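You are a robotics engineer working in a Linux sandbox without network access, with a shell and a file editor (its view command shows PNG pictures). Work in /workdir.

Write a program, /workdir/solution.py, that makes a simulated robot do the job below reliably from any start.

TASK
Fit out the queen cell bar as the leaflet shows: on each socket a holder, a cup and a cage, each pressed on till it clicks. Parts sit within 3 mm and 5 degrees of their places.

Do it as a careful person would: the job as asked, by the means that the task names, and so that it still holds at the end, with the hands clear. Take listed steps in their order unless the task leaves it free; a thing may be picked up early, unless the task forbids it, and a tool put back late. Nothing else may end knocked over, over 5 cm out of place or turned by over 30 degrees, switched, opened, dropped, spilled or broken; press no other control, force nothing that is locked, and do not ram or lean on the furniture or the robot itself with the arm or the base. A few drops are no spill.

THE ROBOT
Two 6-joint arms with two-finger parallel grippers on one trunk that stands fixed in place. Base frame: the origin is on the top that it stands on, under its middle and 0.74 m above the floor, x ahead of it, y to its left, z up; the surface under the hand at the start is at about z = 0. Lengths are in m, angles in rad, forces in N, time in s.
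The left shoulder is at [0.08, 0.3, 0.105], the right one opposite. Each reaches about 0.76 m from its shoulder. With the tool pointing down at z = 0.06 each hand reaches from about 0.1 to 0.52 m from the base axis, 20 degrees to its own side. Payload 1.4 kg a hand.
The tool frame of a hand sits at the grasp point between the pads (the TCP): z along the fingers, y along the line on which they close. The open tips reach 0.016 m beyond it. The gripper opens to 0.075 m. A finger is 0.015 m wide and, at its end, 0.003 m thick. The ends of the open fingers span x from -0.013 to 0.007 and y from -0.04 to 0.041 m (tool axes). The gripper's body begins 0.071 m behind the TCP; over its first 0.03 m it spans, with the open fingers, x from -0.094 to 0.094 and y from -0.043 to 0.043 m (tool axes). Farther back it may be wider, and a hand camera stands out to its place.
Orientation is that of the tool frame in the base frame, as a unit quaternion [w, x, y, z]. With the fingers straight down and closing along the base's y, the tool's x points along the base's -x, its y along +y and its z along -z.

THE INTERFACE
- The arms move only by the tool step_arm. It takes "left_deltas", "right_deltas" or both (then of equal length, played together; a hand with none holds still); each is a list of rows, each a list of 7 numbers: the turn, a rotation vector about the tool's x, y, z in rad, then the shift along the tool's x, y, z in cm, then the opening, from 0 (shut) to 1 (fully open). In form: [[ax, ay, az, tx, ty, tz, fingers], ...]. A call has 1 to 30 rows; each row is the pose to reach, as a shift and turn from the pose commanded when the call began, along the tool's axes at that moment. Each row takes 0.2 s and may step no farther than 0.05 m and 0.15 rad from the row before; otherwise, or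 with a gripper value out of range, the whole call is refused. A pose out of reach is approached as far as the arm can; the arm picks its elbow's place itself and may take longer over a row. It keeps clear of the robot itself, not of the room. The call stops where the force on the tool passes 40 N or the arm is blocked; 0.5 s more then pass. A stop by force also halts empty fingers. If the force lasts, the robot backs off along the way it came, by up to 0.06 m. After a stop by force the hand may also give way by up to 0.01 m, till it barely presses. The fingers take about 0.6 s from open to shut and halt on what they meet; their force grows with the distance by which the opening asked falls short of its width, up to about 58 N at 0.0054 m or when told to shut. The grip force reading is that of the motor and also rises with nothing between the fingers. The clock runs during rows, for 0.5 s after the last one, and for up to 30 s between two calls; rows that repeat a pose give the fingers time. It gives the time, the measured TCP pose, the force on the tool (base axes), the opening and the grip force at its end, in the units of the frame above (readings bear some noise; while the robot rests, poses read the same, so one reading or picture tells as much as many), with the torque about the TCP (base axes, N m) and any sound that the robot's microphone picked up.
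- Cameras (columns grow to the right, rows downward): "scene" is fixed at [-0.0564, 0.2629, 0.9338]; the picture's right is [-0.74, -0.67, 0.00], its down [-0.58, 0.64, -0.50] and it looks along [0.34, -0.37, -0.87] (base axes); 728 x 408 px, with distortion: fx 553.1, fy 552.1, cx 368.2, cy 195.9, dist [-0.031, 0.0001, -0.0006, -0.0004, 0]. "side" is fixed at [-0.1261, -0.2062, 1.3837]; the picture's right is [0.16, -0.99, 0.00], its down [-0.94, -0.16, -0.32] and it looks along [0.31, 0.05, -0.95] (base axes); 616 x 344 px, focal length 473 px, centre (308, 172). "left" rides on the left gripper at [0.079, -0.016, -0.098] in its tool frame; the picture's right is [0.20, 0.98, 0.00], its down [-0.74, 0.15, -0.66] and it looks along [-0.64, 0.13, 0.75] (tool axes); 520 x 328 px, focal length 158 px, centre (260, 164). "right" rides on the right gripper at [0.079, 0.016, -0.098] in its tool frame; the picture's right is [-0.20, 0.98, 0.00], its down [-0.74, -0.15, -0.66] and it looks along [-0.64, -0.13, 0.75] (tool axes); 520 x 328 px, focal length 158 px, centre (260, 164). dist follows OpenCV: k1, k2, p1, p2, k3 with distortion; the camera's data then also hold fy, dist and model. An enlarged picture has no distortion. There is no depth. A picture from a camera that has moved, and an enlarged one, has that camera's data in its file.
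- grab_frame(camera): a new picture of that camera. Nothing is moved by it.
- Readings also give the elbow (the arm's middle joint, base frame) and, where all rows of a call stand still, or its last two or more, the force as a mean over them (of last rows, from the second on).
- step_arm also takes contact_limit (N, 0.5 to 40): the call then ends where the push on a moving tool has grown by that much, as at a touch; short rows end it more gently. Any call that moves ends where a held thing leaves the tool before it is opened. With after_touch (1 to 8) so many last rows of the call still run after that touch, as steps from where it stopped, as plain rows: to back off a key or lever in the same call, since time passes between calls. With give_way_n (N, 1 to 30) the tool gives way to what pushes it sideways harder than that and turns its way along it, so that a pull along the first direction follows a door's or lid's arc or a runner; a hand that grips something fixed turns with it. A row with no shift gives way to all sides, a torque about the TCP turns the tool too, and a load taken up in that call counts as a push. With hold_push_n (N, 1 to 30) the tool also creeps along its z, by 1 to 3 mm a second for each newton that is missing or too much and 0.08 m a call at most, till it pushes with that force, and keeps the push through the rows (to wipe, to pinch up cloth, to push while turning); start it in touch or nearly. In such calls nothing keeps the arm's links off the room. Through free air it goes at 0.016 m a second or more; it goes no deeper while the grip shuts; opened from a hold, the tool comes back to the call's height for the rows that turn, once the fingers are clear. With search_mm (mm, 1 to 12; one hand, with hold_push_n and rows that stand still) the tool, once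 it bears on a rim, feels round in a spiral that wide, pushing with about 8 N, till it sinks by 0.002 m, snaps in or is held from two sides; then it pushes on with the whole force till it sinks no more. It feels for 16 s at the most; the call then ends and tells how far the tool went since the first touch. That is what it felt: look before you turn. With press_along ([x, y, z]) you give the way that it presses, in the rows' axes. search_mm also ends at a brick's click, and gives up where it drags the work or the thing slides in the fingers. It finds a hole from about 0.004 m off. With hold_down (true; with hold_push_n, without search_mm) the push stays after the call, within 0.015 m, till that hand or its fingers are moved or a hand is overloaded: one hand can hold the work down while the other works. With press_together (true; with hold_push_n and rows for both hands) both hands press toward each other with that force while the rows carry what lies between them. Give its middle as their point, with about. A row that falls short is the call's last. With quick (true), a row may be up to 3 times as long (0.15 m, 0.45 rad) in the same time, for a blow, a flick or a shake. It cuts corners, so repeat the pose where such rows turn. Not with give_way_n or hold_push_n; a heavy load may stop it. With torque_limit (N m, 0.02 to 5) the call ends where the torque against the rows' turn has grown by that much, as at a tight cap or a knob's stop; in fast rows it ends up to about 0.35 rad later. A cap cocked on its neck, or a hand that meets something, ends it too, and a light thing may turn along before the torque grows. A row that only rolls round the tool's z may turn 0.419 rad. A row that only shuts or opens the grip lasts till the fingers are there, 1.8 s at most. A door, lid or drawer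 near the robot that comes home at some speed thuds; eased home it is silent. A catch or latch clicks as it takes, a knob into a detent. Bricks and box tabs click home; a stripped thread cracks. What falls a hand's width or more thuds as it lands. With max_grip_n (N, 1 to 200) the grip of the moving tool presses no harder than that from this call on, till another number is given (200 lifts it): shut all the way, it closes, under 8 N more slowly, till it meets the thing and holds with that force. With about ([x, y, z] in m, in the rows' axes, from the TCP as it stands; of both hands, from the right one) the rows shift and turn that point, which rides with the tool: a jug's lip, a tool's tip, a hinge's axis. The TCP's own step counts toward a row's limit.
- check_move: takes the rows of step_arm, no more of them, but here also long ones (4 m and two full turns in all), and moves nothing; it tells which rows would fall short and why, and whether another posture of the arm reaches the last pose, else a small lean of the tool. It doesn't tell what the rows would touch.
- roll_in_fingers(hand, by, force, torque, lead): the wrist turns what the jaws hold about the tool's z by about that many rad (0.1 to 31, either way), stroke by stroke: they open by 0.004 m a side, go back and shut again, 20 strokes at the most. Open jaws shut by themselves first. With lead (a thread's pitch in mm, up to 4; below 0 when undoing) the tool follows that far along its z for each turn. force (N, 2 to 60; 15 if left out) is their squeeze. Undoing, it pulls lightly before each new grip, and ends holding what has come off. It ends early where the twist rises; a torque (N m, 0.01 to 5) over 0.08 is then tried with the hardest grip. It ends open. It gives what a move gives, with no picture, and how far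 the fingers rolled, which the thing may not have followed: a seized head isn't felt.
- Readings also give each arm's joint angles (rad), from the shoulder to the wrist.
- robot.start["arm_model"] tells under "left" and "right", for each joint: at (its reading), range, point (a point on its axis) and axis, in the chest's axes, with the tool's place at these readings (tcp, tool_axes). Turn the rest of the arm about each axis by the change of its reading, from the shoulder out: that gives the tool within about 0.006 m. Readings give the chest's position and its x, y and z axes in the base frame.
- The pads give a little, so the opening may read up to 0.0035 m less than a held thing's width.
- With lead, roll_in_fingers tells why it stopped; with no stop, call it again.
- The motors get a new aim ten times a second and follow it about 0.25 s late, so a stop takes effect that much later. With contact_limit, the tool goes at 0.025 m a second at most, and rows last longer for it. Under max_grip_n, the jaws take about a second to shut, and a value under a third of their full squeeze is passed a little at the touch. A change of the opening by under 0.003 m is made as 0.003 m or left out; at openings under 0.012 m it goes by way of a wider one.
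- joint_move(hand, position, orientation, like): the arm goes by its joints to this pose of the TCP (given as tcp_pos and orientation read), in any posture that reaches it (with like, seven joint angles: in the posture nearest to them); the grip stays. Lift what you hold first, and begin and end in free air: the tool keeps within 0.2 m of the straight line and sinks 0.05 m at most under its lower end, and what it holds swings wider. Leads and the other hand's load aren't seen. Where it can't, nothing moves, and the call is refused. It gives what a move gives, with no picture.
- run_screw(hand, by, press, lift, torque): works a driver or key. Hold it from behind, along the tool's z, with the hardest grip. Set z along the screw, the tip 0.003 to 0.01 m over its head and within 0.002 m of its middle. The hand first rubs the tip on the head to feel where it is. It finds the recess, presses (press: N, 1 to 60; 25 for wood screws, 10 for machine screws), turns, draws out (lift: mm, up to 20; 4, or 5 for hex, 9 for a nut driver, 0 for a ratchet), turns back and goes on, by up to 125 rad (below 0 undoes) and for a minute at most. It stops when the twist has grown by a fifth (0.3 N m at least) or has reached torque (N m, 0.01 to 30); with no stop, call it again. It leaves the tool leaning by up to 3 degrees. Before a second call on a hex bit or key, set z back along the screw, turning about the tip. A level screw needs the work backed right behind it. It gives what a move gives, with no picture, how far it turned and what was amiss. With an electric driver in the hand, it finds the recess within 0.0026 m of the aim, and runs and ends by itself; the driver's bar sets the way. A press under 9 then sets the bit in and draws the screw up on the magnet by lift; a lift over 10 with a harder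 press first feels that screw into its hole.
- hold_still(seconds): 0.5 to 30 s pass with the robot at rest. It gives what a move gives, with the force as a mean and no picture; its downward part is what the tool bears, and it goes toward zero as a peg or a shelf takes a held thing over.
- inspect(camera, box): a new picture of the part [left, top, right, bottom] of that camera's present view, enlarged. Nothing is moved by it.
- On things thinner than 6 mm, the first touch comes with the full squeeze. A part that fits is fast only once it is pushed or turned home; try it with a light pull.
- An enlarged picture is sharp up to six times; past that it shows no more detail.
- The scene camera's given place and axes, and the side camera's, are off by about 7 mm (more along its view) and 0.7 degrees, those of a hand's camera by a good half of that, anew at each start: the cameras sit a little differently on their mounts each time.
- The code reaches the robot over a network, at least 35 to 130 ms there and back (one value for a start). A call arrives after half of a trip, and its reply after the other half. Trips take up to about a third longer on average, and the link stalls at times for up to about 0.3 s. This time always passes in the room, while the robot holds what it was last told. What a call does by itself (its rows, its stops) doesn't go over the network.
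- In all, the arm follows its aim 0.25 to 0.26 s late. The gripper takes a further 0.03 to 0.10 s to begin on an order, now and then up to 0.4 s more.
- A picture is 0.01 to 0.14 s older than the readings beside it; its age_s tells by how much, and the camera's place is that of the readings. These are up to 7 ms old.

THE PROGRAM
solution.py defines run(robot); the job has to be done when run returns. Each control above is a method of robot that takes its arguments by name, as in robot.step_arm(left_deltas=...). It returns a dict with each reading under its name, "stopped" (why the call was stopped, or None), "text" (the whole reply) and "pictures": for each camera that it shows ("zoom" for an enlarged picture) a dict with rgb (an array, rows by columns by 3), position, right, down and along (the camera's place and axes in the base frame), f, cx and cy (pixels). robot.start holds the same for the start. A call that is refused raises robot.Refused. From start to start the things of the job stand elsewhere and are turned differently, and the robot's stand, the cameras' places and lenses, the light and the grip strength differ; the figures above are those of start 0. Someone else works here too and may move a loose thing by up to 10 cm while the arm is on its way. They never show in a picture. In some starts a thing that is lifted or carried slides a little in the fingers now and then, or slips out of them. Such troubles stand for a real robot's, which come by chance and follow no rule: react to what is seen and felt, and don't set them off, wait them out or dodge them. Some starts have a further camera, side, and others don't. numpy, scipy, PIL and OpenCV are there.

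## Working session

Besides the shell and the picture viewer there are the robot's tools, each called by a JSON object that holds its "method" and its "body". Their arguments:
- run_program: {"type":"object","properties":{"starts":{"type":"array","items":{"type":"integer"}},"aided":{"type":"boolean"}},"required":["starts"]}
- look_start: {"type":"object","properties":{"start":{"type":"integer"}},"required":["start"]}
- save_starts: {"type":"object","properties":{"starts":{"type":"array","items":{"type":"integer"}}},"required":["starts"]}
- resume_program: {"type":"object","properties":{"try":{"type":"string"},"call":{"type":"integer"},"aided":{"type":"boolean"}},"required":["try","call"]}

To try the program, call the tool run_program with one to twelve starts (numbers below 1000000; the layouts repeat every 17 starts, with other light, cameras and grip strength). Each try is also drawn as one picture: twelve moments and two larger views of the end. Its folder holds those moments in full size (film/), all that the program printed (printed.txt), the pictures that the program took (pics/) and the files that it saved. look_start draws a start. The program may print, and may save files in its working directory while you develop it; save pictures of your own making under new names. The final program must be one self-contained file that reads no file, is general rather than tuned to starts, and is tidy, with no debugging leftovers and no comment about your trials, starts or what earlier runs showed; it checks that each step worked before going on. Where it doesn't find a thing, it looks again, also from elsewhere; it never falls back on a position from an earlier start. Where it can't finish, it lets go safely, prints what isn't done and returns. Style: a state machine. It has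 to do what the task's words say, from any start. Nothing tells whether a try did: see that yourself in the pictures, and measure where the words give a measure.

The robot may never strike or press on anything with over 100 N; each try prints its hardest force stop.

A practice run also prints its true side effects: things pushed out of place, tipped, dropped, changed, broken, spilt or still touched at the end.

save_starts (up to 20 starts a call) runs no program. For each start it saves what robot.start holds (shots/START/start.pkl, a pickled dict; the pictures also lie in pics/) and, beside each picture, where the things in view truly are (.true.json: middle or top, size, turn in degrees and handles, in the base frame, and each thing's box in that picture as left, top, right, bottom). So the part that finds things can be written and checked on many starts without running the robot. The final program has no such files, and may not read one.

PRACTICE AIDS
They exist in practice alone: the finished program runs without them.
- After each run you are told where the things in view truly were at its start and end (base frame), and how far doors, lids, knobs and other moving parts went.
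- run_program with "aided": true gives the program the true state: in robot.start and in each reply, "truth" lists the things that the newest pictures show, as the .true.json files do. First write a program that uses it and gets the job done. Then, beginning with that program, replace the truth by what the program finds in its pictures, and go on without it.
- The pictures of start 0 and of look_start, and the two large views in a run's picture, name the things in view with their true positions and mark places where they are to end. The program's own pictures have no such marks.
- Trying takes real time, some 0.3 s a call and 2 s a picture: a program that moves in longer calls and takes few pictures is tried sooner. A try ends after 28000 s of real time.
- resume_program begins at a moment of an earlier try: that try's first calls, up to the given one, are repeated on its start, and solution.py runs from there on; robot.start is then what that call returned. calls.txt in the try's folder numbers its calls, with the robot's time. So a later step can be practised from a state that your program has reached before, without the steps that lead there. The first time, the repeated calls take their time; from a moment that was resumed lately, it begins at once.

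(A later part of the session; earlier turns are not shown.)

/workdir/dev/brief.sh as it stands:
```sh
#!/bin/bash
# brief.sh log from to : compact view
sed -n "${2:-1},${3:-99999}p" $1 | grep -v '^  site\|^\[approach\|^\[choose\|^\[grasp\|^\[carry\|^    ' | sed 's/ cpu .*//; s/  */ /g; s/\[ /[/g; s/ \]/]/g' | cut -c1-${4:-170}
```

```bash
cd /workdir; L=runs/017_start7/log.txt; wc -l runs/017*/log.txt; bash dev/brief.sh $L 20 175 200
```

```text
  1538 runs/017_start0/log.txt
  1632 runs/017_start1/log.txt
  1543 runs/017_start4/log.txt
  1639 runs/017_start7/log.txt
  6352 total
 PLAN holder [338.61 255.82 7.88] [-0.01 -0.01 1.] l p[338. 255. 19.] b75 t-0 l0 g36 c0.7 sNone
 seen #1 [342.8 255.04 9.28] moved [4.19 -0.78 1.4] turned 1 ev 1.00 was 1.00 face [3.54 1.19] TRUE-est [-5.3 0.31 -1.28] tilt 0
 follow #2 sup 0.75 n 209 [343.12 254.93 9.] tool [0.49 -0.83 32.81] gamma -0.1 side 0.1 gap 35.2 TRUE-est [-5.61 0.41 -1.] tilt 0
 follow #3 sup 0.76 n 218 [343.72 254.73 8.39] tool [0.68 -0.79 11.13] gamma 0.1 side -0.0 gap 35.2 TRUE-est [-6.22 0.61 -0.39] tilt 0
 follow #4 sup 0.76 n 218 [343.73 254.76 8.35] tool [0.72 -0.78 11.07] gamma 0.2 side 0.0 gap 35.2 TRUE-est [-6.23 0.59 -0.35] tilt 0
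 grip True 0.0222 want [0.5 -0. 10.7] seen [-0.37 1.87 10.48]
 held #5 sup 0.53 n 167 [342.65 255.07 50.99] tool [0.25 -0.1 11.33] gamma 1.3 side 0.2 gap 22.2 TRUE-est [-5.14 0.27 0.01] tilt 0
 PLAN holder [-0.37 0. 10.48] [0.01 -0. -1.] l p[237. 280. 45.] b180 t-0 l0 g36 c0.0 s0
 held #6 sup 0.56 n 172 [236.35 278.49 64.24] tool [0.2 -0.17 11.68] gamma 0.6 side 0.2 gap 22.2 TRUE-est [-2.85 -1.15 -1.24] tilt 1
[align] call 154 t 114
 held #8 sup 0.54 n 173 [238.24 279.38 53.7] tool [0.13 -0.14 11.83] gamma 0.4 side 0.2 gap 22.2 TRUE-est [-2.73 -1.03 -0.7] tilt 1
 >align holder miss [-0.47 -0.09 19.48] centre [-0.47 -0.06 19.48] tilt 0.3 cam [-1. 0.] TRUE [-1. -0. 18.] tilt 1
 held #10 sup 0.55 n 172 [239.07 279.3 43.85] tool [0.16 -0.14 11.77] gamma 0.5 side 0.2 gap 22.2 TRUE-est [-2.56 -0.95 -0.85] tilt 1
 >align holder miss [0.23 -0.11 9.65] centre [0.25 -0.09 9.65] tilt 0.5 cam [-1. 0.] TRUE [-0. -0. 8.] tilt 1
[press] call 163 t 119
 touch [0. -1.23 -2.6 -3.08] [1.5, -1.0, 8.9]
 >touched by readings [0.24 -0.14 6.74] holder miss [0.48 0.22 6.9] centre [0.48 0.24 6.9] tilt 0.1 cam [-1. 0.] TRUE [-0. -0. 5.] tilt 1
 push 10 [0.6 0.21 6.15] [1.4, -0.5, 10.7] 0
 push 15 [0.84 0.19 4.33] [0.9, 0.2, 15.0] 0
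 * joint_move heard: snap None
 push 20 [0.62 0.58 1.22] [0.5, -0.9, 19.9] 1
 >clicked by readings [0.62 0.58 1.22] holder miss [0.49 0.21 1.98] centre [0.49 0.22 1.98] tilt 0.1 cam [-1. -0.] TRUE [-0. -0. 0.] tilt 1
[release] call 179 t 133
 seated #15 sup 0.70 n 210 [238.08 279.93 36.85] tool [0.75 -0.15 45.54] gamma -0.2 side -0.4 gap 35.2 TRUE-est [-1.58 -1.59 -1.85] tilt 0
 >seated holder miss [-0.29 -0.16 1.45] cam [-1. -0.] TRUE [-0. -0. 0.] tilt 0
 PLAN holder [406.87 293.16 7.97] [-0.02 -0.01 1.] l p[407. 293. 19.] b75 t-0 l0 g36 c0.2 sNone
 seen #16 [412.1 293.05 8.02] moved [5.22 -0.11 0.05] turned 1 ev 1.00 was 1.00 face [3.54 1.19] TRUE-est [-5.59 0.29 -0.02] tilt 0
 follow #17 sup 0.73 n 210 [412.79 292.88 7.77] tool [1.01 0.23 32.79] gamma -0.4 side -0.1 gap 35.2 TRUE-est [-6.28 0.46 0.23] tilt 0
 follow #18 sup 0.72 n 219 [413.11 293.11 7.5] tool [0.65 -1.24 11.09] gamma -0.1 side -0.1 gap 35.2 TRUE-est [-6.61 0.24 0.5] tilt 0
 follow #19 sup 0.72 n 220 [412.53 292.93 6.9] tool [0.77 -2.55 10.76] gamma -0.1 side 0.3 gap 35.2 TRUE-est [-6.03 0.41 1.1] tilt 0
 grip True 0.0226 want [0.5 -0. 10.7] seen [0.21 -0.43 11.27]
 held #20 sup 0.55 n 172 [414.21 292.4 49.96] tool [0.68 -0.31 10.95] gamma 0.3 side 0.2 gap 22.6 TRUE-est [-5.71 -0.06 1.04] tilt 0
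 PLAN holder [0.21 -0. 11.27] [-0. 0. -1.] l p[237. 224. 46.] b180 t0 l0 g36 c0.0 s1
 held #21 sup 0.53 n 173 [237.34 223.87 66.13] tool [0.55 -0.26 11.27] gamma 0.7 side -0.0 gap 22.6 TRUE-est [-1.84 0.47 -1.13] tilt 1
[align] call 227 t 172
 held #23 sup 0.54 n 173 [238.95 222.4 54.56] tool [0.52 -0.26 11.34] gamma 0.6 side -0.0 gap 22.6 TRUE-est [-1.45 0.94 -1.56] tilt 1
 >align holder miss [1.8 1.33 18.51] centre [1.81 1.33 18.51] tilt 0.2 cam [-1. 0.] TRUE [1. 1. 18.] tilt 1
 held #25 sup 0.58 n 173 [239.22 221.52 46.14] tool [0.57 -0.25 11.25] gamma 0.7 side -0.1 gap 22.6 TRUE-est [-1.72 0.82 -2.14] tilt 1
 >align holder miss [1.95 -0.03 9.88] centre [1.97 -0.01 9.88] tilt 0.4 cam [-1. -0.] TRUE [1. 0. 9.] tilt 1
[press] call 240 t 181
 touch [0. -2.28 -3.57 -4.31 -4.99] [1.1, 0.3, 9.0]
 >touched by readings [1.76 0.04 5.47] holder miss [0.63 0.12 5.41] centre [0.65 0.13 5.41] tilt 0.3 cam [-1. 0.] TRUE [-0. 0. 5.] tilt 2
 push 10 [1.13 0.84 3.75] [1.1, -0.9, 11.3] 0
 * joint_move heard: snap None
 push 15 [0.96 1.12 -0.04] [0.3, 0.0, 14.5] 1
 >clicked by readings [0.96 1.12 -0.04] holder miss [0.36 0.1 0.73] centre [0.43 0.06 0.73] tilt 0.4 cam [-1. -0.] TRUE [-0. 0. 0.] tilt 1
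[release] call 256 t 195
 seated #30 sup 0.75 n 208 [237.42 222.86 36.98] tool [0.86 -0.2 45.92] gamma -0.6 side -0.7 gap 35.5 TRUE-est [-0.92 -0.51 -1.98] tilt 1
 >seated holder miss [-0.05 -0.2 1.01] cam [-1. -0.] TRUE [-0. 0. 0.] tilt 1
 PLAN holder [460.69 369.35 7.84] [-0.01 -0.02 1.] l p[461. 369. 19.] b90 t-0 l0 g36 c0.3 sNone
 seen #31 [466.34 369.91 6.72] moved [5.65 0.56 -1.12] turned 1 ev 1.00 was 1.00 face [3.54 1.19] TRUE-est [-5.84 1.43 1.28] tilt 0
 follow #32 sup 0.76 n 210 [466.59 369.96 6.89] tool [0.48 -0.81 32.92] gamma 0.1 side 0.0 gap 35.5 TRUE-est [-6.09 1.38 1.11] tilt 0
 follow #33 sup 0.69 n 218 [466.7 370.31 6.61] tool [2.4 -0.94 11.28] gamma -0.3 side 0.1 gap 35.5 TRUE-est [-6.19 1.03 1.39] tilt 0
 follow #34 sup 0.68 n 219 [466.58 370.44 7.11] tool [1.22 -1.47 10.09] gamma 0.2 side 0.1 gap 35.5 TRUE-est [-6.07 0.9 0.89] tilt 0
 grip True 0.0226 want [0.5 0. 10.7] seen [0.54 1.46 9.46]
 held #35 sup 0.52 n 174 [465.24 369.84 44.39] tool [0.6 -0.08 11.28] gamma -0.4 side 0.5 gap 22.6 TRUE-est [-5.73 1.5 2.61] tilt 1
 PLAN holder [0.54 0. 9.46] [0. -0. -1.] l p[238. 168. 44.] b180 t-0 l0 g36 c0.1 s2
 held #36 sup 0.48 n 172 [236.06 167.12 63.88] tool [1.04 -0.21 10.43] gamma 0.6 side 0.1 gap 22.6 TRUE-est [-0.55 1.22 -0.88] tilt 1
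[align] call 311 t 241
 held #38 sup 0.48 n 173 [235.51 165.54 53.29] tool [1.01 -0.19 10.46] gamma 0.5 side 0.2 gap 22.6 TRUE-est [-1.01 0.81 -1.29] tilt 0
 >align holder miss [-0.92 0.59 17.8] centre [-0.85 0.61 17.8] tilt 0.7 cam [-1. -0.] TRUE [-2. 0. 17.] tilt 0
 held #40 sup 0.48 n 172 [236.12 165.21 45.94] tool [1.03 -0.18 10.44] gamma 0.5 side 0.2 gap 22.6 TRUE-est [-0.62 1.14 -0.94] tilt 1
 >align holder miss [-0.42 0.18 10.77] centre [-0.42 0.24 10.77] tilt 0.4 cam [-1. -0.] TRUE [-1. 0. 10.] tilt 1
[press] call 326 t 251
 touch [0. -3.09 -3.41 -4.44] [0.5, -1.0, 9.0]
 >touched by readings [0.69 -0.22 6.33] holder miss [0.56 0.19 6.48] centre [0.52 0.27 6.48] tilt 0.7 cam [-1. -0.01] TRUE [-1. 0. 5.] tilt 2
 push 10 [0.69 0.43 4.36] [0.1, -0.5, 12.0] 0
 * joint_move heard: snap None
 push 15 [1.08 0.88 0.53] [0.8, -1.1, 16.7] 1
 >clicked by readings [1.08 0.88 0.53] holder miss [0.57 0.11 1.37] centre [0.57 0.13 1.37] tilt 0.4 cam [-1. -0.01] TRUE [-0. 0. 0.] tilt 1
[release] call 340 t 263
 seated #45 sup 0.72 n 211 [236.09 165.41 37.02] tool [2.03 0.33 45.15] gamma 0.1 side -0.6 gap 35.5 TRUE-est [0.41 0.93 -2.02] tilt 0
 >seated holder miss [0.05 -0.13 0.89] cam [-1. -0.01] TRUE [-0. 0. 0.] tilt 0
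 PLAN holder [461.5 452.04 8.26] [0.01 -0.02 1.] l p[462. 452. 19.] b105 t-0 l0 g36 c0.4 sNone
 seen #46 [467.62 452.92 7.33] moved [6.11 0.89 -0.93] turned 1 ev 1.00 was 1.00 face [3.54 1.19] TRUE-est [-6.11 1.42 0.67] tilt 0
 follow #47 sup 0.74 n 212 [467.41 455.14 7.06] tool [4.15 0.1 32.36] gamma -0.6 side -0.3 gap 35.5 TRUE-est [-5.91 -0.8 0.94] tilt 0
 follow #48 sup 0.74 n 219 [467.26 455.33 6.81] tool [1.9 -1.7 12.35] gamma 0.2 side 0.5 gap 35.5 TRUE-est [-5.76 -0.98 1.19] tilt 0
 follow #49 sup 0.75 n 219 [467.2 455.34 6.24] tool [1.59 -1.63 12.16] gamma 0.4 side 0.4 gap 35.5 TRUE-est [-5.69 -1. 1.76] tilt 0
 grip True 0.0226 want [0.5 0. 10.7] seen [0.41 0.09 12.07]
 held #50 sup 0.53 n 175 [466.26 454.97 43.07] tool [1.04 -0.23 12.43] gamma 0.7 side 0.3 gap 22.6 TRUE-est [-5.76 0.37 1.93] tilt 1
 PLAN holder [0.41 0. 12.07] [0.01 0. -1.] l p[237. 112. 47.] b180 t-1 l0 g36 c0.0 s3
 held #51 sup 0.51 n 176 [234.97 109.85 64.42] tool [0.93 -0.2 12.78] gamma 0.3 side 0.4 gap 22.6 TRUE-est [0.53 1.49 -1.42] tilt 1
[align] call 396 t 310
 held #53 sup 0.55 n 176 [235.12 111.2 54.33] tool [0.92 -0.19 12.8] gamma 0.3 side 0.3 gap 22.6 TRUE-est [0.38 1.14 -1.33] tilt 1
 >align holder miss [-0.17 2.41 19.05] centre [-0.22 2.4 19.05] tilt 0.4 cam [-1. -0.01] TRUE [-1. 2. 18.] tilt 1
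 held #55 sup 0.59 n 176 [235.41 111.43 44.76] tool [0.91 -0.17 12.81] gamma 0.4 side 0.5 gap 22.6 TRUE-est [0.09 0.92 -1.76] tilt 0
 >align holder miss [-0.17 2.55 9.14] centre [-0.17 2.5 9.14] tilt 0.2 cam [-1. -0.] TRUE [-1. 2. 8.] tilt 0
[press] call 409 t 318
 touch [0. -2.4 -2.68 -3.68] [0.8, -0.7, 7.3]
 >touched by readings [1.12 -0.03 5.97] holder miss [0.47 0.26 6.26] centre [0.42 0.29 6.26] tilt 0.5 cam [-1. -0.] TRUE [-0. -0. 5.] tilt 2
 push 10 [0.72 0.85 3.76] [0.1, -0.2, 11.9] 0
 * joint_move heard: snap None
 push 15 [1.21 1.13 -0.28] [0.8, -1.9, 16.6] 1
 >clicked by readings [1.21 1.13 -0.28] holder miss [0.57 0.15 1.18] centre [0.56 0.13 1.18] tilt 0.2 cam [-1. -0.01] TRUE [-0. -0. 0.] tilt 1
[release] call 423 t 331
 seated #60 sup 0.67 n 214 [236.14 110.12 36.8] tool [1.51 0.16 47.66] gamma 0.7 side -0.1 gap 35.5 TRUE-est [0.36 0.22 -1.8] tilt 0
 >seated holder miss [-0.13 -0.16 1.16] cam [-1. -0.01] TRUE [-0. -0. 0.] tilt 0
 PLAN holder [452.62 531.67 8.31] [-0.01 -0.03 1.] l p[452. 532. 19.] b315 t-0 l0 g36 c0.6 sNone
 seen #61 [459.23 532.07 7.] moved [6.61 0.4 -1.31] turned 1 ev 1.00 was 1.00 face [3.54 1.19] TRUE-est [-7.72 4.28 1.] tilt 0
 follow #62 sup 0.72 n 210 [459.09 532.51 7.39] tool [-1. -2.1 31.37] gamma 0.3 side 0.0 gap 35.5 TRUE-est [-7.59 3.83 0.61] tilt 0
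 follow #63 sup 0.72 n 218 [459.36 533.14 6.89] tool [-1.15 -1.45 11.88] gamma 0.7 side -0.5 gap 35.5 TRUE-est [-7.86 3.2 1.11] tilt 0
 follow #64 sup 0.73 n 218 [459.67 531.91 6.76] tool [0.15 -0.57 10.81] gamma 0.4 side -0.7 gap 35.5 TRUE-est [-8.17 4.43 1.24] tilt 0
 grip True 0.0226 want [0.5 -0. 10.7] seen [1.76 1.5 10.19]
 held #65 sup 0.23 n 165 [459.28 530.35 54.12] tool [1.68 0.47 9.98] gamma 1.2 side 0.0 gap 22.6 TRUE-est [-7.78 6. 0.88] tilt 1
 held2 #66 sup 0.76 n 49 [459.05 531.55 50.33] tool [0.68 -0.23 13.76] gamma 43.0 side -0.2 gap 22.6 TRUE-est [-7.54 4.79 4.67] tilt 1
 SLID [-1.09 -0.23 3.57] 42.4462
 PLAN holder [0.68 -0.23 13.76] [0.68 -0. -0.73] l p[392. 33. 19.] b255 t-38 l0 g36 c3.6 sNone
 held #67 sup 0.30 n 165 [384.97 18.7 53.4] tool [2.6 -0.69 10.46] gamma 46.2 side -0.4 gap 22.6 TRUE-est [-0.47 5.64 -2.4] tilt 37
 held2 #68 sup 0.30 n 165 [384.97 18.7 53.4] tool [2.6 -0.69 10.46] gamma 46.2 side -0.4 gap 22.6 TRUE-est [-0.47 5.64 -2.4] tilt 37
[set_down] call 475 t 374
 touch [0. -2.31 -5.28 -5.42 -5.18] [0.0, 0.0, 4.5]
```

```bash
cd /workdir; grep -h -B1 '  grip' runs/012_start7/log.txt | grep -v '^--' | head -8 | cut -c1-130; L=runs/017_start7/log.txt; n=$(grep -n 'PLAN cup' $L | head -1 | cut -d: -f1); bash dev/brief.sh $L $n $((n+150)) 150 | sed 's/TRUE-est/T/; s/gamma/g/'
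```

```text
  follow #4 sup 0.80 n 178 [343.12 254.03   6.66] tool [ 0.52 -0.89 11.58] gamma 0.5 side 0.1 gap 35.9 TRUE-est [-5.48  1.47  1.34
  grip True 0.0222 want [ 0.5 -0.  10.7] seen [ 0.22  0.7  10.91]
  follow #21 sup 0.72 n 177 [412.07 292.31   5.41] tool [ 0.27 -2.91 11.58] gamma 0.5 side 0.6 gap 35.2 TRUE-est [-5.43  1.19  2.5
  grip True 0.0226 want [ 0.5 -0.  10.7] seen [-0.06 -1.17 11.28]
  follow #39 sup 0.79 n 176 [466.81 369.26   4.89] tool [ 0.71 -0.39 11.45] gamma 0.7 side 0.2 gap 35.5 TRUE-est [-6.17  2.24  3.1
  grip True 0.0226 want [ 0.5  0.  10.7] seen [ 0.16  1.43 10.97]
  follow #57 sup 0.82 n 176 [467.41 454.15   4.99] tool [ 0.44 -0.72 11.2 ] gamma 1.1 side 0.5 gap 35.2 TRUE-est [-5.77  0.36  3.0
  grip True 0.0226 want [ 0.5  0.  10.7] seen [-0.19  0.22 11.14]
 PLAN cup [304.31 100.43 6.15] [0.53 0.85 0.03] l p[310. 109. 18.] b58 t44 l0 g24 c1.1 sNone
 seen #85 [307.27 99.18 5.5] moved [2.96 -1.25 -0.65] turned 179 ev 1.00 was 0.36 face [23.6 0.5] T [-2.76 1.16 0.5] tilt 90
 PLAN cup [343.14 533.1 5.98] [0.05 -1. 0.03] l p[344. 522. 18.] b273 t44 l0 g24 c1.2 sNone
 seen #86 [346.4 529.27 5.37] moved [3.26 -3.83 -0.61] turned 2 ev 1.00 was 0.16 face [23.46 2.82] T [-5.9 4.07 0.63] tilt 90
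 follow #87 sup 0.98 n 85 [348.04 529.41 4.63] tool [14.57 -3.92 31.57] g 44.1 side 0.0 gap 23.3 T [-7.53 3.94 1.37] tilt 90
 touch [0. -1.61 -3.75 -5.42 -5.69] [0.3, -0.8, 8.5]
 follow #88 sup 0.90 n 86 [348.53 529.21 4.1] tool [-0.21 -1.14 15.14] g 43.8 side -0.6 gap 23.3 T [-8.02 4.13 1.9] tilt 90
 follow #89 sup 1.00 n 86 [349.37 528.1 4.44] tool [-0.19 -1.14 15.39] g 43.8 side -0.1 gap 23.3 T [-8.87 5.24 1.56] tilt 90
 grip True 0.0111 want [0.43 0. 15.77] seen [1.48 -1.21 14.12]
 held #90 sup 0.85 n 40 [348.03 525.56 49.55] tool [0.96 -0.91 13.48] g 41.0 side 0.5 gap 11.1 T [-9.53 6.79 1.45] tilt 89
 SLID [-0.52 -0.91 -0.64] 2.8843
 PLAN cup [0.96 -0.91 13.48] [0.66 0.01 -0.75] l p[307. 285. 17.] b255 t-38 l0 g24 c3.3 sNone
 held #91 sup 0.93 n 69 [303.85 275.72 44.22] tool [-1.94 -0.28 17.63] g 43.8 side 0.8 gap 11.1 T [-4.34 -0.37 -1.22] tilt 6
 SLID [-2.9 0.63 4.15] 2.8251
 PLAN cup [-1.94 -0.28 17.63] [0.69 0.01 -0.72] l p[308. 285. 23.] b255 t-38 l0 g24 c3.5 sNone
 held #92 sup 0.93 n 69 [305.45 276.53 50.59] tool [-2.43 -0.18 18.52] g 43.1 side 0.9 gap 11.1 T [-3.94 -0.18 0.41] tilt 6
[set_down] call 644 t 514
 touch [0. -1.76 -4.59 -7. -6.95 -7.03] [1.0, 0.4, 6.8]
 PLAN cup [306.94 276.37 7.2] [0. 0. 1.] l p[307. 276. 24.] b75 t-0 l0 g24 c0.0 sNone
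 seen #93 [308.09 275.21 8.32] moved [1.15 -1.16 1.12] turned 0 ev 1.00 was 1.16 face [22.45 3.76] T [-5.59 0.13 -1.32] tilt 0
 follow #94 sup 0.95 n 112 [308.56 275.83 8.58] tool [1.99 -1.06 38.58] g -0.0 side -0.2 gap 24.1 T [-6.06 -0.49 -1.58] tilt 0
 follow #95 sup 0.83 n 112 [309.14 276.43 8.76] tool [1.96 -2.02 16.43] g 0.1 side 0.2 gap 24.1 T [-6.63 -1.09 -1.76] tilt 0
 follow #96 sup 0.83 n 112 [308.99 275.35 8.25] tool [-0.23 -1.62 18.19] g 0.7 side 0.3 gap 24.1 T [-6.49 -0.01 -1.25] tilt 0
 grip True 0.0111 want [0.5 -0. 16.8] seen [-0.98 0.19 18.24]
 held #97 sup 0.60 n 63 [309.8 275.36 51.76] tool [-0.83 -0.23 19.13] g -0.4 side -0.1 gap 11.1 T [-5.29 -0.01 0.24] tilt 3
 PLAN cup [-0.98 0. 18.24] [0.01 0. -1.] l p[237. 280. 63.] b180 t-1 l0 g24 c0.0 s0
 held #98 sup 0.20 n 66 [238.51 278.32 75.28] tool [-1.03 -0.46 19.07] g 0.8 side 0.0 gap 11.1 T [-2.01 -0.98 -1.28] tilt 2
 held2 #99 sup 0.53 n 45 [243.86 279.88 73.26] tool [-6.38 1.15 21.06] g 39.5 side -0.1 gap 11.1 T [-7.36 -2.53 0.74] tilt 2
 SLID [-5.4 1.15 2.82] 38.7963
 PLAN cup [-6.38 1.15 21.06] [0.64 -0. -0.77] l p[307. 284. 28.] b270 t-38 l0 g24 c3.2 sNone
 held #100 sup 0.30 n 67 [304.07 277.4 47.62] tool [-8.92 1.27 23.01] g 41.8 side -0.1 gap 11.1 T [-3.57 -4.05 7.38] tilt 37
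 held2 #101 sup 0.30 n 67 [304.07 277.4 47.62] tool [-8.92 1.27 23.01] g 41.8 side -0.1 gap 11.1 T [-3.57 -4.05 7.38] tilt 37
[set_down] call 716 t 575
 touch [0. -2.29 -5.41 -8.13 -10.65 -10.55 -10.95] [-0.2, 1.9, 6.7]
 PLAN cup [305.87 275.61 7.2] [0. 0. 1.] l p[306. 275. 24.] b75 t-0 l0 g24 c0.0 sNone
 seen #102 [309.36 263.08 8.4] moved [3.49 -12.53 1.2] turned 0 ev 1.00 was 1.50 face [20.99 3.96] T [-4.86 0.26 -1.4] tilt 0
 PLAN cup [309.36 263.08 7.24] [0.01 0. 1.] l p[309. 263. 24.] b60 t-0 l0 g24 c0.0 sNone
 seen #103 [309.57 262.85 8.31] moved [0.21 -0.23 1.07] turned 0 ev 1.00 was 1.50 face [22.53 3.85] T [-5.07 0.5 -1.31] tilt 0
 follow #104 sup 0.95 n 112 [310.04 263.07 8.83] tool [1.52 -1.03 38.] g -0.3 side -0.0 gap 24.1 T [-5.53 0.27 -1.83] tilt 0
 follow #105 sup 0.83 n 112 [310.86 263.45 8.79] tool [1.93 -1.26 16.64] g -0.2 side -0.2 gap 24.1 T [-6.36 -0.1 -1.79] tilt 0
 follow #106 sup 0.83 n 112 [310.7 263.63 8.49] tool [0.38 -2.73 17.12] g 0.2 side 0.2 gap 24.1 T [-6.19 -0.28 -1.49] tilt 0
 grip True 0.0107 want [0.5 -0. 16.8] seen [0.06 -1.22 17.09]
 held #107 sup 0.24 n 55 [313.01 262.48 53.2] tool [0.04 -0.23 17.18] g 0.4 side -0.1 gap 10.7 T [-6.51 -0.13 -1.2] tilt 0
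 held2 #108 sup 0.72 n 39 [311.25 257.72 51.69] tool [-4.96 0.62 18.66] g 39.1 side -0.6 gap 10.7 T [-4.75 4.62 0.31] tilt 0
 SLID [-5.02 0.62 1.57] 38.8235
 PLAN cup [-4.96 0.62 18.66] [0.63 -0.01 -0.78] l p[309. 283. 25.] b255 t-38 l0 g24 c3.2 sNone
 held #109 sup 0.21 n 62 [307.16 275.72 50.87] tool [-6.73 0.95 19.45] g 41.3 side -0.6 gap 10.7 T [-3.66 -5.38 4.13] tilt 37
 held2 #110 sup 0.39 n 62 [306.2 270.53 50.68] tool [-2.67 0.52 22.82] g 2.3 side -0.6 gap 10.7 T [-2.7 -0.18 4.32] tilt 37
 SLID [2.29 -0.1 4.15] 36.7583
 PLAN cup [-2.67 0.52 22.82] [0.04 -0.01 -1.] l p[236. 279. 68.] b180 t-2 l0 g24 c0.0 s0
 held #111 sup 0.18 n 60 [236.46 279.95 74.06] tool [-2.59 0.75 22.78] g 2.1 side -0.6 gap 10.7 T [-3.96 -1.61 2.94] tilt 1
 held2 #112 sup 0.18 n 60 [236.46 279.95 74.06] tool [-2.59 0.75 22.78] g 2.1 side -0.6 gap 10.7 T [-3.96 -1.61 2.94] tilt 1
[align] call 798 t 644
 held #114 sup 0.20 n 60 [238.75 279.07 62.99] tool [-2.57 0.88 22.82] g 2.1 side -0.5 gap 10.7 T [-4.25 -1.72 3.01] tilt 1
 held2 #115 sup 0.52 n 42 [246.34 279.07 60.44] tool [-10.24 0.92 25.09] g 39.1 side -0.4 gap 10.7 T [-11.83 -1.73 5.56] tilt 1
 SLID [-7.57 0.41 2.27] 36.7821
 >align cup miss [11.84 0.37 16.19] centre [7.5 0.36 14.73] tilt 36.8 cam [-1. 0.] TRUE [-2. -1. 21.] tilt 1
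 held #117 sup 0.18 n 61 [245.28 278.15 51.92] tool [-9.3 1.42 23.72] g 38.8 side -0.4 gap 10.7 T [-8.78 -1.8 7.08] tilt 28
 held2 #118 sup 0.37 n 87 [231.77 276.75 46.33] tool [-0.35 0.16 35.3] g -6.1 side -0.7 gap 10.7 T [4.73 -0.41 12.67] tilt 28
 SLID [9.89 -0.76 10.21] 45.2003
 >align cup miss [-12.47 -2.16 0.94] centre [-8.26 -2.13 -0.42] tilt 36.7 cam [-0.87 0.01] TRUE [-0. -2. 14.] tilt 28
 held #120 sup 0.14 n 84 [239.53 278.46 55.57] tool [-0.05 -0.14 34.6] g -7.0 side -0.8 gap 10.7 T [-3.03 -0.12 14.43] tilt 7
 held2 #121 sup 0.38 n 81 [239.66 278.68 57.19] tool [-0.34 0.06 33.] g -6.7 side -0.8 gap 10.7 T [-3.16 -0.33 12.81] tilt 7
 SLID [0.01 -0.1 -2.3] 0.6422
 >align cup miss [1.09 -0.14 11.13] centre [1.22 -0.15 11.13] tilt 1.5 cam [-1. -0.] TRUE [-0. -0. 25.] tilt 7
 held #123 sup 0.28 n 81 [238.1 279.05 54.08] tool [-0.08 0.06 32.54] g -7.5 side -0.9 gap 10.7 T [-2.59 -0.71 12.92] tilt 8
 held2 #124 sup 0.73 n 48 [254.42 281.61 55.21] tool [-16.43 2.59 33.21] g 38.2 side -0.9 gap 10.7 T [-18.91 -3.27 11.79] tilt 8
 SLID [-16.09 2.54 0.21] 44.9427
 >align cup miss [21.16 2.54 11.6] centre [16.1 2.49 9.52] tilt 44.5 cam [-0.99 -0.] TRUE [-1. -0. 22.] tilt 8
 held #126 sup 0.36 n 69 [240.98 278.51 56.03] tool [-17.38 2.45 32.96] g 40.0 side -0.9 gap 10.7 T [-12.48 -3.16 17.97] tilt 22
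 held2 #127 sup 0.36 n 69 [240.98 278.51 56.03] tool [-17.38 2.45 32.96] g 40.0 side -0.9 gap 10.7 T [-12.48 -3.16 17.97] tilt 22
 >align cup miss [2.55 -0.2 9.82] centre [0.71 -0.19 9.58] tilt 14.6 cam [-0.92 -0.01] TRUE [-8. -3. 29.] tilt 22
 held #129 sup 0.40 n 62 [237.5 278.23 58.24] tool [-12.07 1.77 25.55] g 37.9 side -1.0 gap 10.7 T [-10. -2.89 10.76] tilt 27
 held2 #130 sup 0.40 n 62 [237.5 278.23 58.24] tool [-12.07 1.77 25.55] g 37.9 side -1.0 gap 10.7 T [-10. -2.89 10.76] tilt 27
 SLID [4.36 -0.82 -7.67] 0.3771
 >align cup miss [-0.71 -1.17 11.69] centre [-1.92 -1.11 11.59] tilt 9.5 cam [-0.88 -0.] TRUE [-9. -3. 24.] tilt 27
[press] call 849 t 684
 NO touch [0. -2.15 -5.62 -8.06 -10.83 -14.5]
 >touched by readings [-2.03 -0.98 -2.8] cup miss [-2.28 -1.02 -2.45] centre [-3.44 -0.96 -2.55] tilt 8.9 cam [-0.88 0.] TRUE [-10. -3. 9.] tilt 27
 push 10.0000 [1.42 -0.83 -6.35] [-0.8, 0.6, 10.9] 0
 push 15.0000 [1.21 -0.81 -7.56] [1.7, -0.7, 17.8] 0
 push 20.0000 [1.28 -0.42 -12.22] [1.4, -1.3, 20.1] 0
 >no click by readings [1.28 -0.42 -12.22] cup miss [-1.08 0.21 -11.99] centre [-2.3 0.25 -12.09] tilt 9.7 cam [-0.88 -0.] TRUE [-10. -3. 7.] tilt 30
[withdraw] call 867 t 700
 held #134 sup 0.24 n 63 [240.56 278.2 71.43] tool [-12.05 1.8 25.92] g 37.5 side -1.0 gap 10.7 T [-11.05 -2.86 14.57] tilt 25
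 held2 #135 sup 0.46 n 57 [241.21 278.07 75.69] tool [-10.94 1.52 21.77] g 39.2 side -1.1 gap 10.7 T [-11.7 -2.73 10.31] tilt 25
 SLID [1.13 -0.26 -3.77] 1.3098
 PLAN cup [-10.94 1.52 21.77] [0.63 -0.02 -0.77] l p[308. 281. 31.] b270 t-38 l0 g24 c3.2 sNone
 held #136 sup 0.25 n 57 [304.55 276.98 53.53] tool [-10.32 1.39 20.66] g 39.7 side -1.2 gap 10.7 T [-2.04 -5.64 11.47] tilt 39
 held2 #137 sup 0.25 n 57 [304.55 276.98 53.53] tool [-10.32 1.39 20.66] g 39.7 side -1.2 gap 10.7 T [-2.04 -5.64 11.47] tilt 39
[set_down] call 883 t 713
 NO touch [0. -3.11 -5.94 -8.66 -11.74 -14.43 -17.93]
 PLAN cup [305.69 276.55 7.2] [0. 0. 1.] l p[306. 276. 24.] b75 t-0 l0 g24 c0.0 sNone
 seen #138 [307.1 278.65 7.99] moved [1.41 2.1 0.79] turned 89 ev 0.39 was 1.50 face [10.7 1.34] T [-5.6 -0.31 -1.99] tilt 90
 PLAN cup [307.1 278.65 5.96] [-0.03 1. 0.01] l p[307. 286. 17.] b271 t-38 l0 g24 c1.5 sNone
 seen #139 [305.4 279.53 9.06] moved [-1.7 0.87 3.1] turned 0 ev 0.00 was 0.39 face [0.35 2.05] T [-3.89 -1.18 -3.06] tilt 90
 follow #140 sup 0.99 n 93 [306.06 279.94 8.62] tool [-16.31 -0.77 30.54] g -51.6 side -0.0 gap 24.1 T [-4.55 -1.59 -2.62] tilt 90
 touch [0. -2.82 -2.82 -2.89] [0.6, 0.7, 9.1]
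 follow #141 sup 0.86 n 95 [306.54 279.62 10.52] tool [-2.09 -1.55 12.47] g -51.5 side -0.0 gap 23.7 T [-5.03 -1.28 -4.52] tilt 90
 follow #142 sup 0.74 n 95 [306.51 279.29 10.56] tool [-2.03 -1.49 12.4] g -51.4 side 0.4 gap 24.1 T [-5.01 -0.95 -4.56] tilt 90
 grip True 0.0111 want [-1.18 -0. 12.89] seen [-0.35 1. 13.29]
 held #143 sup 1.00 n 36 [307.14 279.3 53.63] tool [-2.68 0.27 14.63] g -49.5 side 0.1 gap 11.1 T [-3.64 -0.96 0.37] tilt 91
 SLID [-2.32 0.27 1.34] 2.0543
 PLAN cup [-2.68 0.27 14.63] [-0.76 0. -0.65] l p[303. 288. 16.] b105 t44 l0 g24 c3.4 sNone
 held #144 sup 0.29 n 35 [307.71 276.68 52.17] tool [-1.98 0.05 15.39] g -49.0 side -0.0 gap 11.1 T [-5.21 -1.34 1.83] tilt 10
 held2 #145 sup 0.48 n 50 [307.77 278.61 49.05] tool [1.52 0.61 16.36] g -78.6 side 0.0 gap 11.1 T [-5.27 -3.27 4.95] tilt 10
 SLID [4.2 0.33 1.72] 29.1497
 PLAN cup [1.52 0.61 16.36] [-0.98 0. -0.2] l p[305. 281. 22.] b285 t-12 l0 g24 c7.5 sNone
 held #146 sup 0.00 n 50 [307.15 275.19 50.98] tool [1.52 0.61 16.36] g -78.6 side 0.0 gap 11.1 T [-4.65 6.15 0.02] tilt 66
 held2 #147 sup 1.00 n 36 [306.61 279.27 52.65] tool [-2.13 0.07 13.89] g -50.0 side 0.2 gap 11.1 T [-4.1 2.07 -1.65] tilt 66
 SLID [-3.65 -0.53 -2.47] 28.5884
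 PLAN cup [-2.13 0.07 13.89] [-0.77 0. -0.64] l p[303. 287. 16.] b105 t44 l0 g24 c3.5 sNone
 held #148 sup 0.29 n 35 [308.66 275.76 51.52] tool [-1.68 -0.13 14.41] g -49.0 side 0.2 gap 11.1 T [-5.16 -2.42 1.48] tilt 9
 held2 #149 sup 0.50 n 52 [308.81 277.29 48.26] tool [1.63 0.43 15.75] g -75.2 side -0.0 gap 11.1 T [-5.31 -3.95 4.74] tilt 9
 SLID [3.76 0.36 1.86] 25.1794
```

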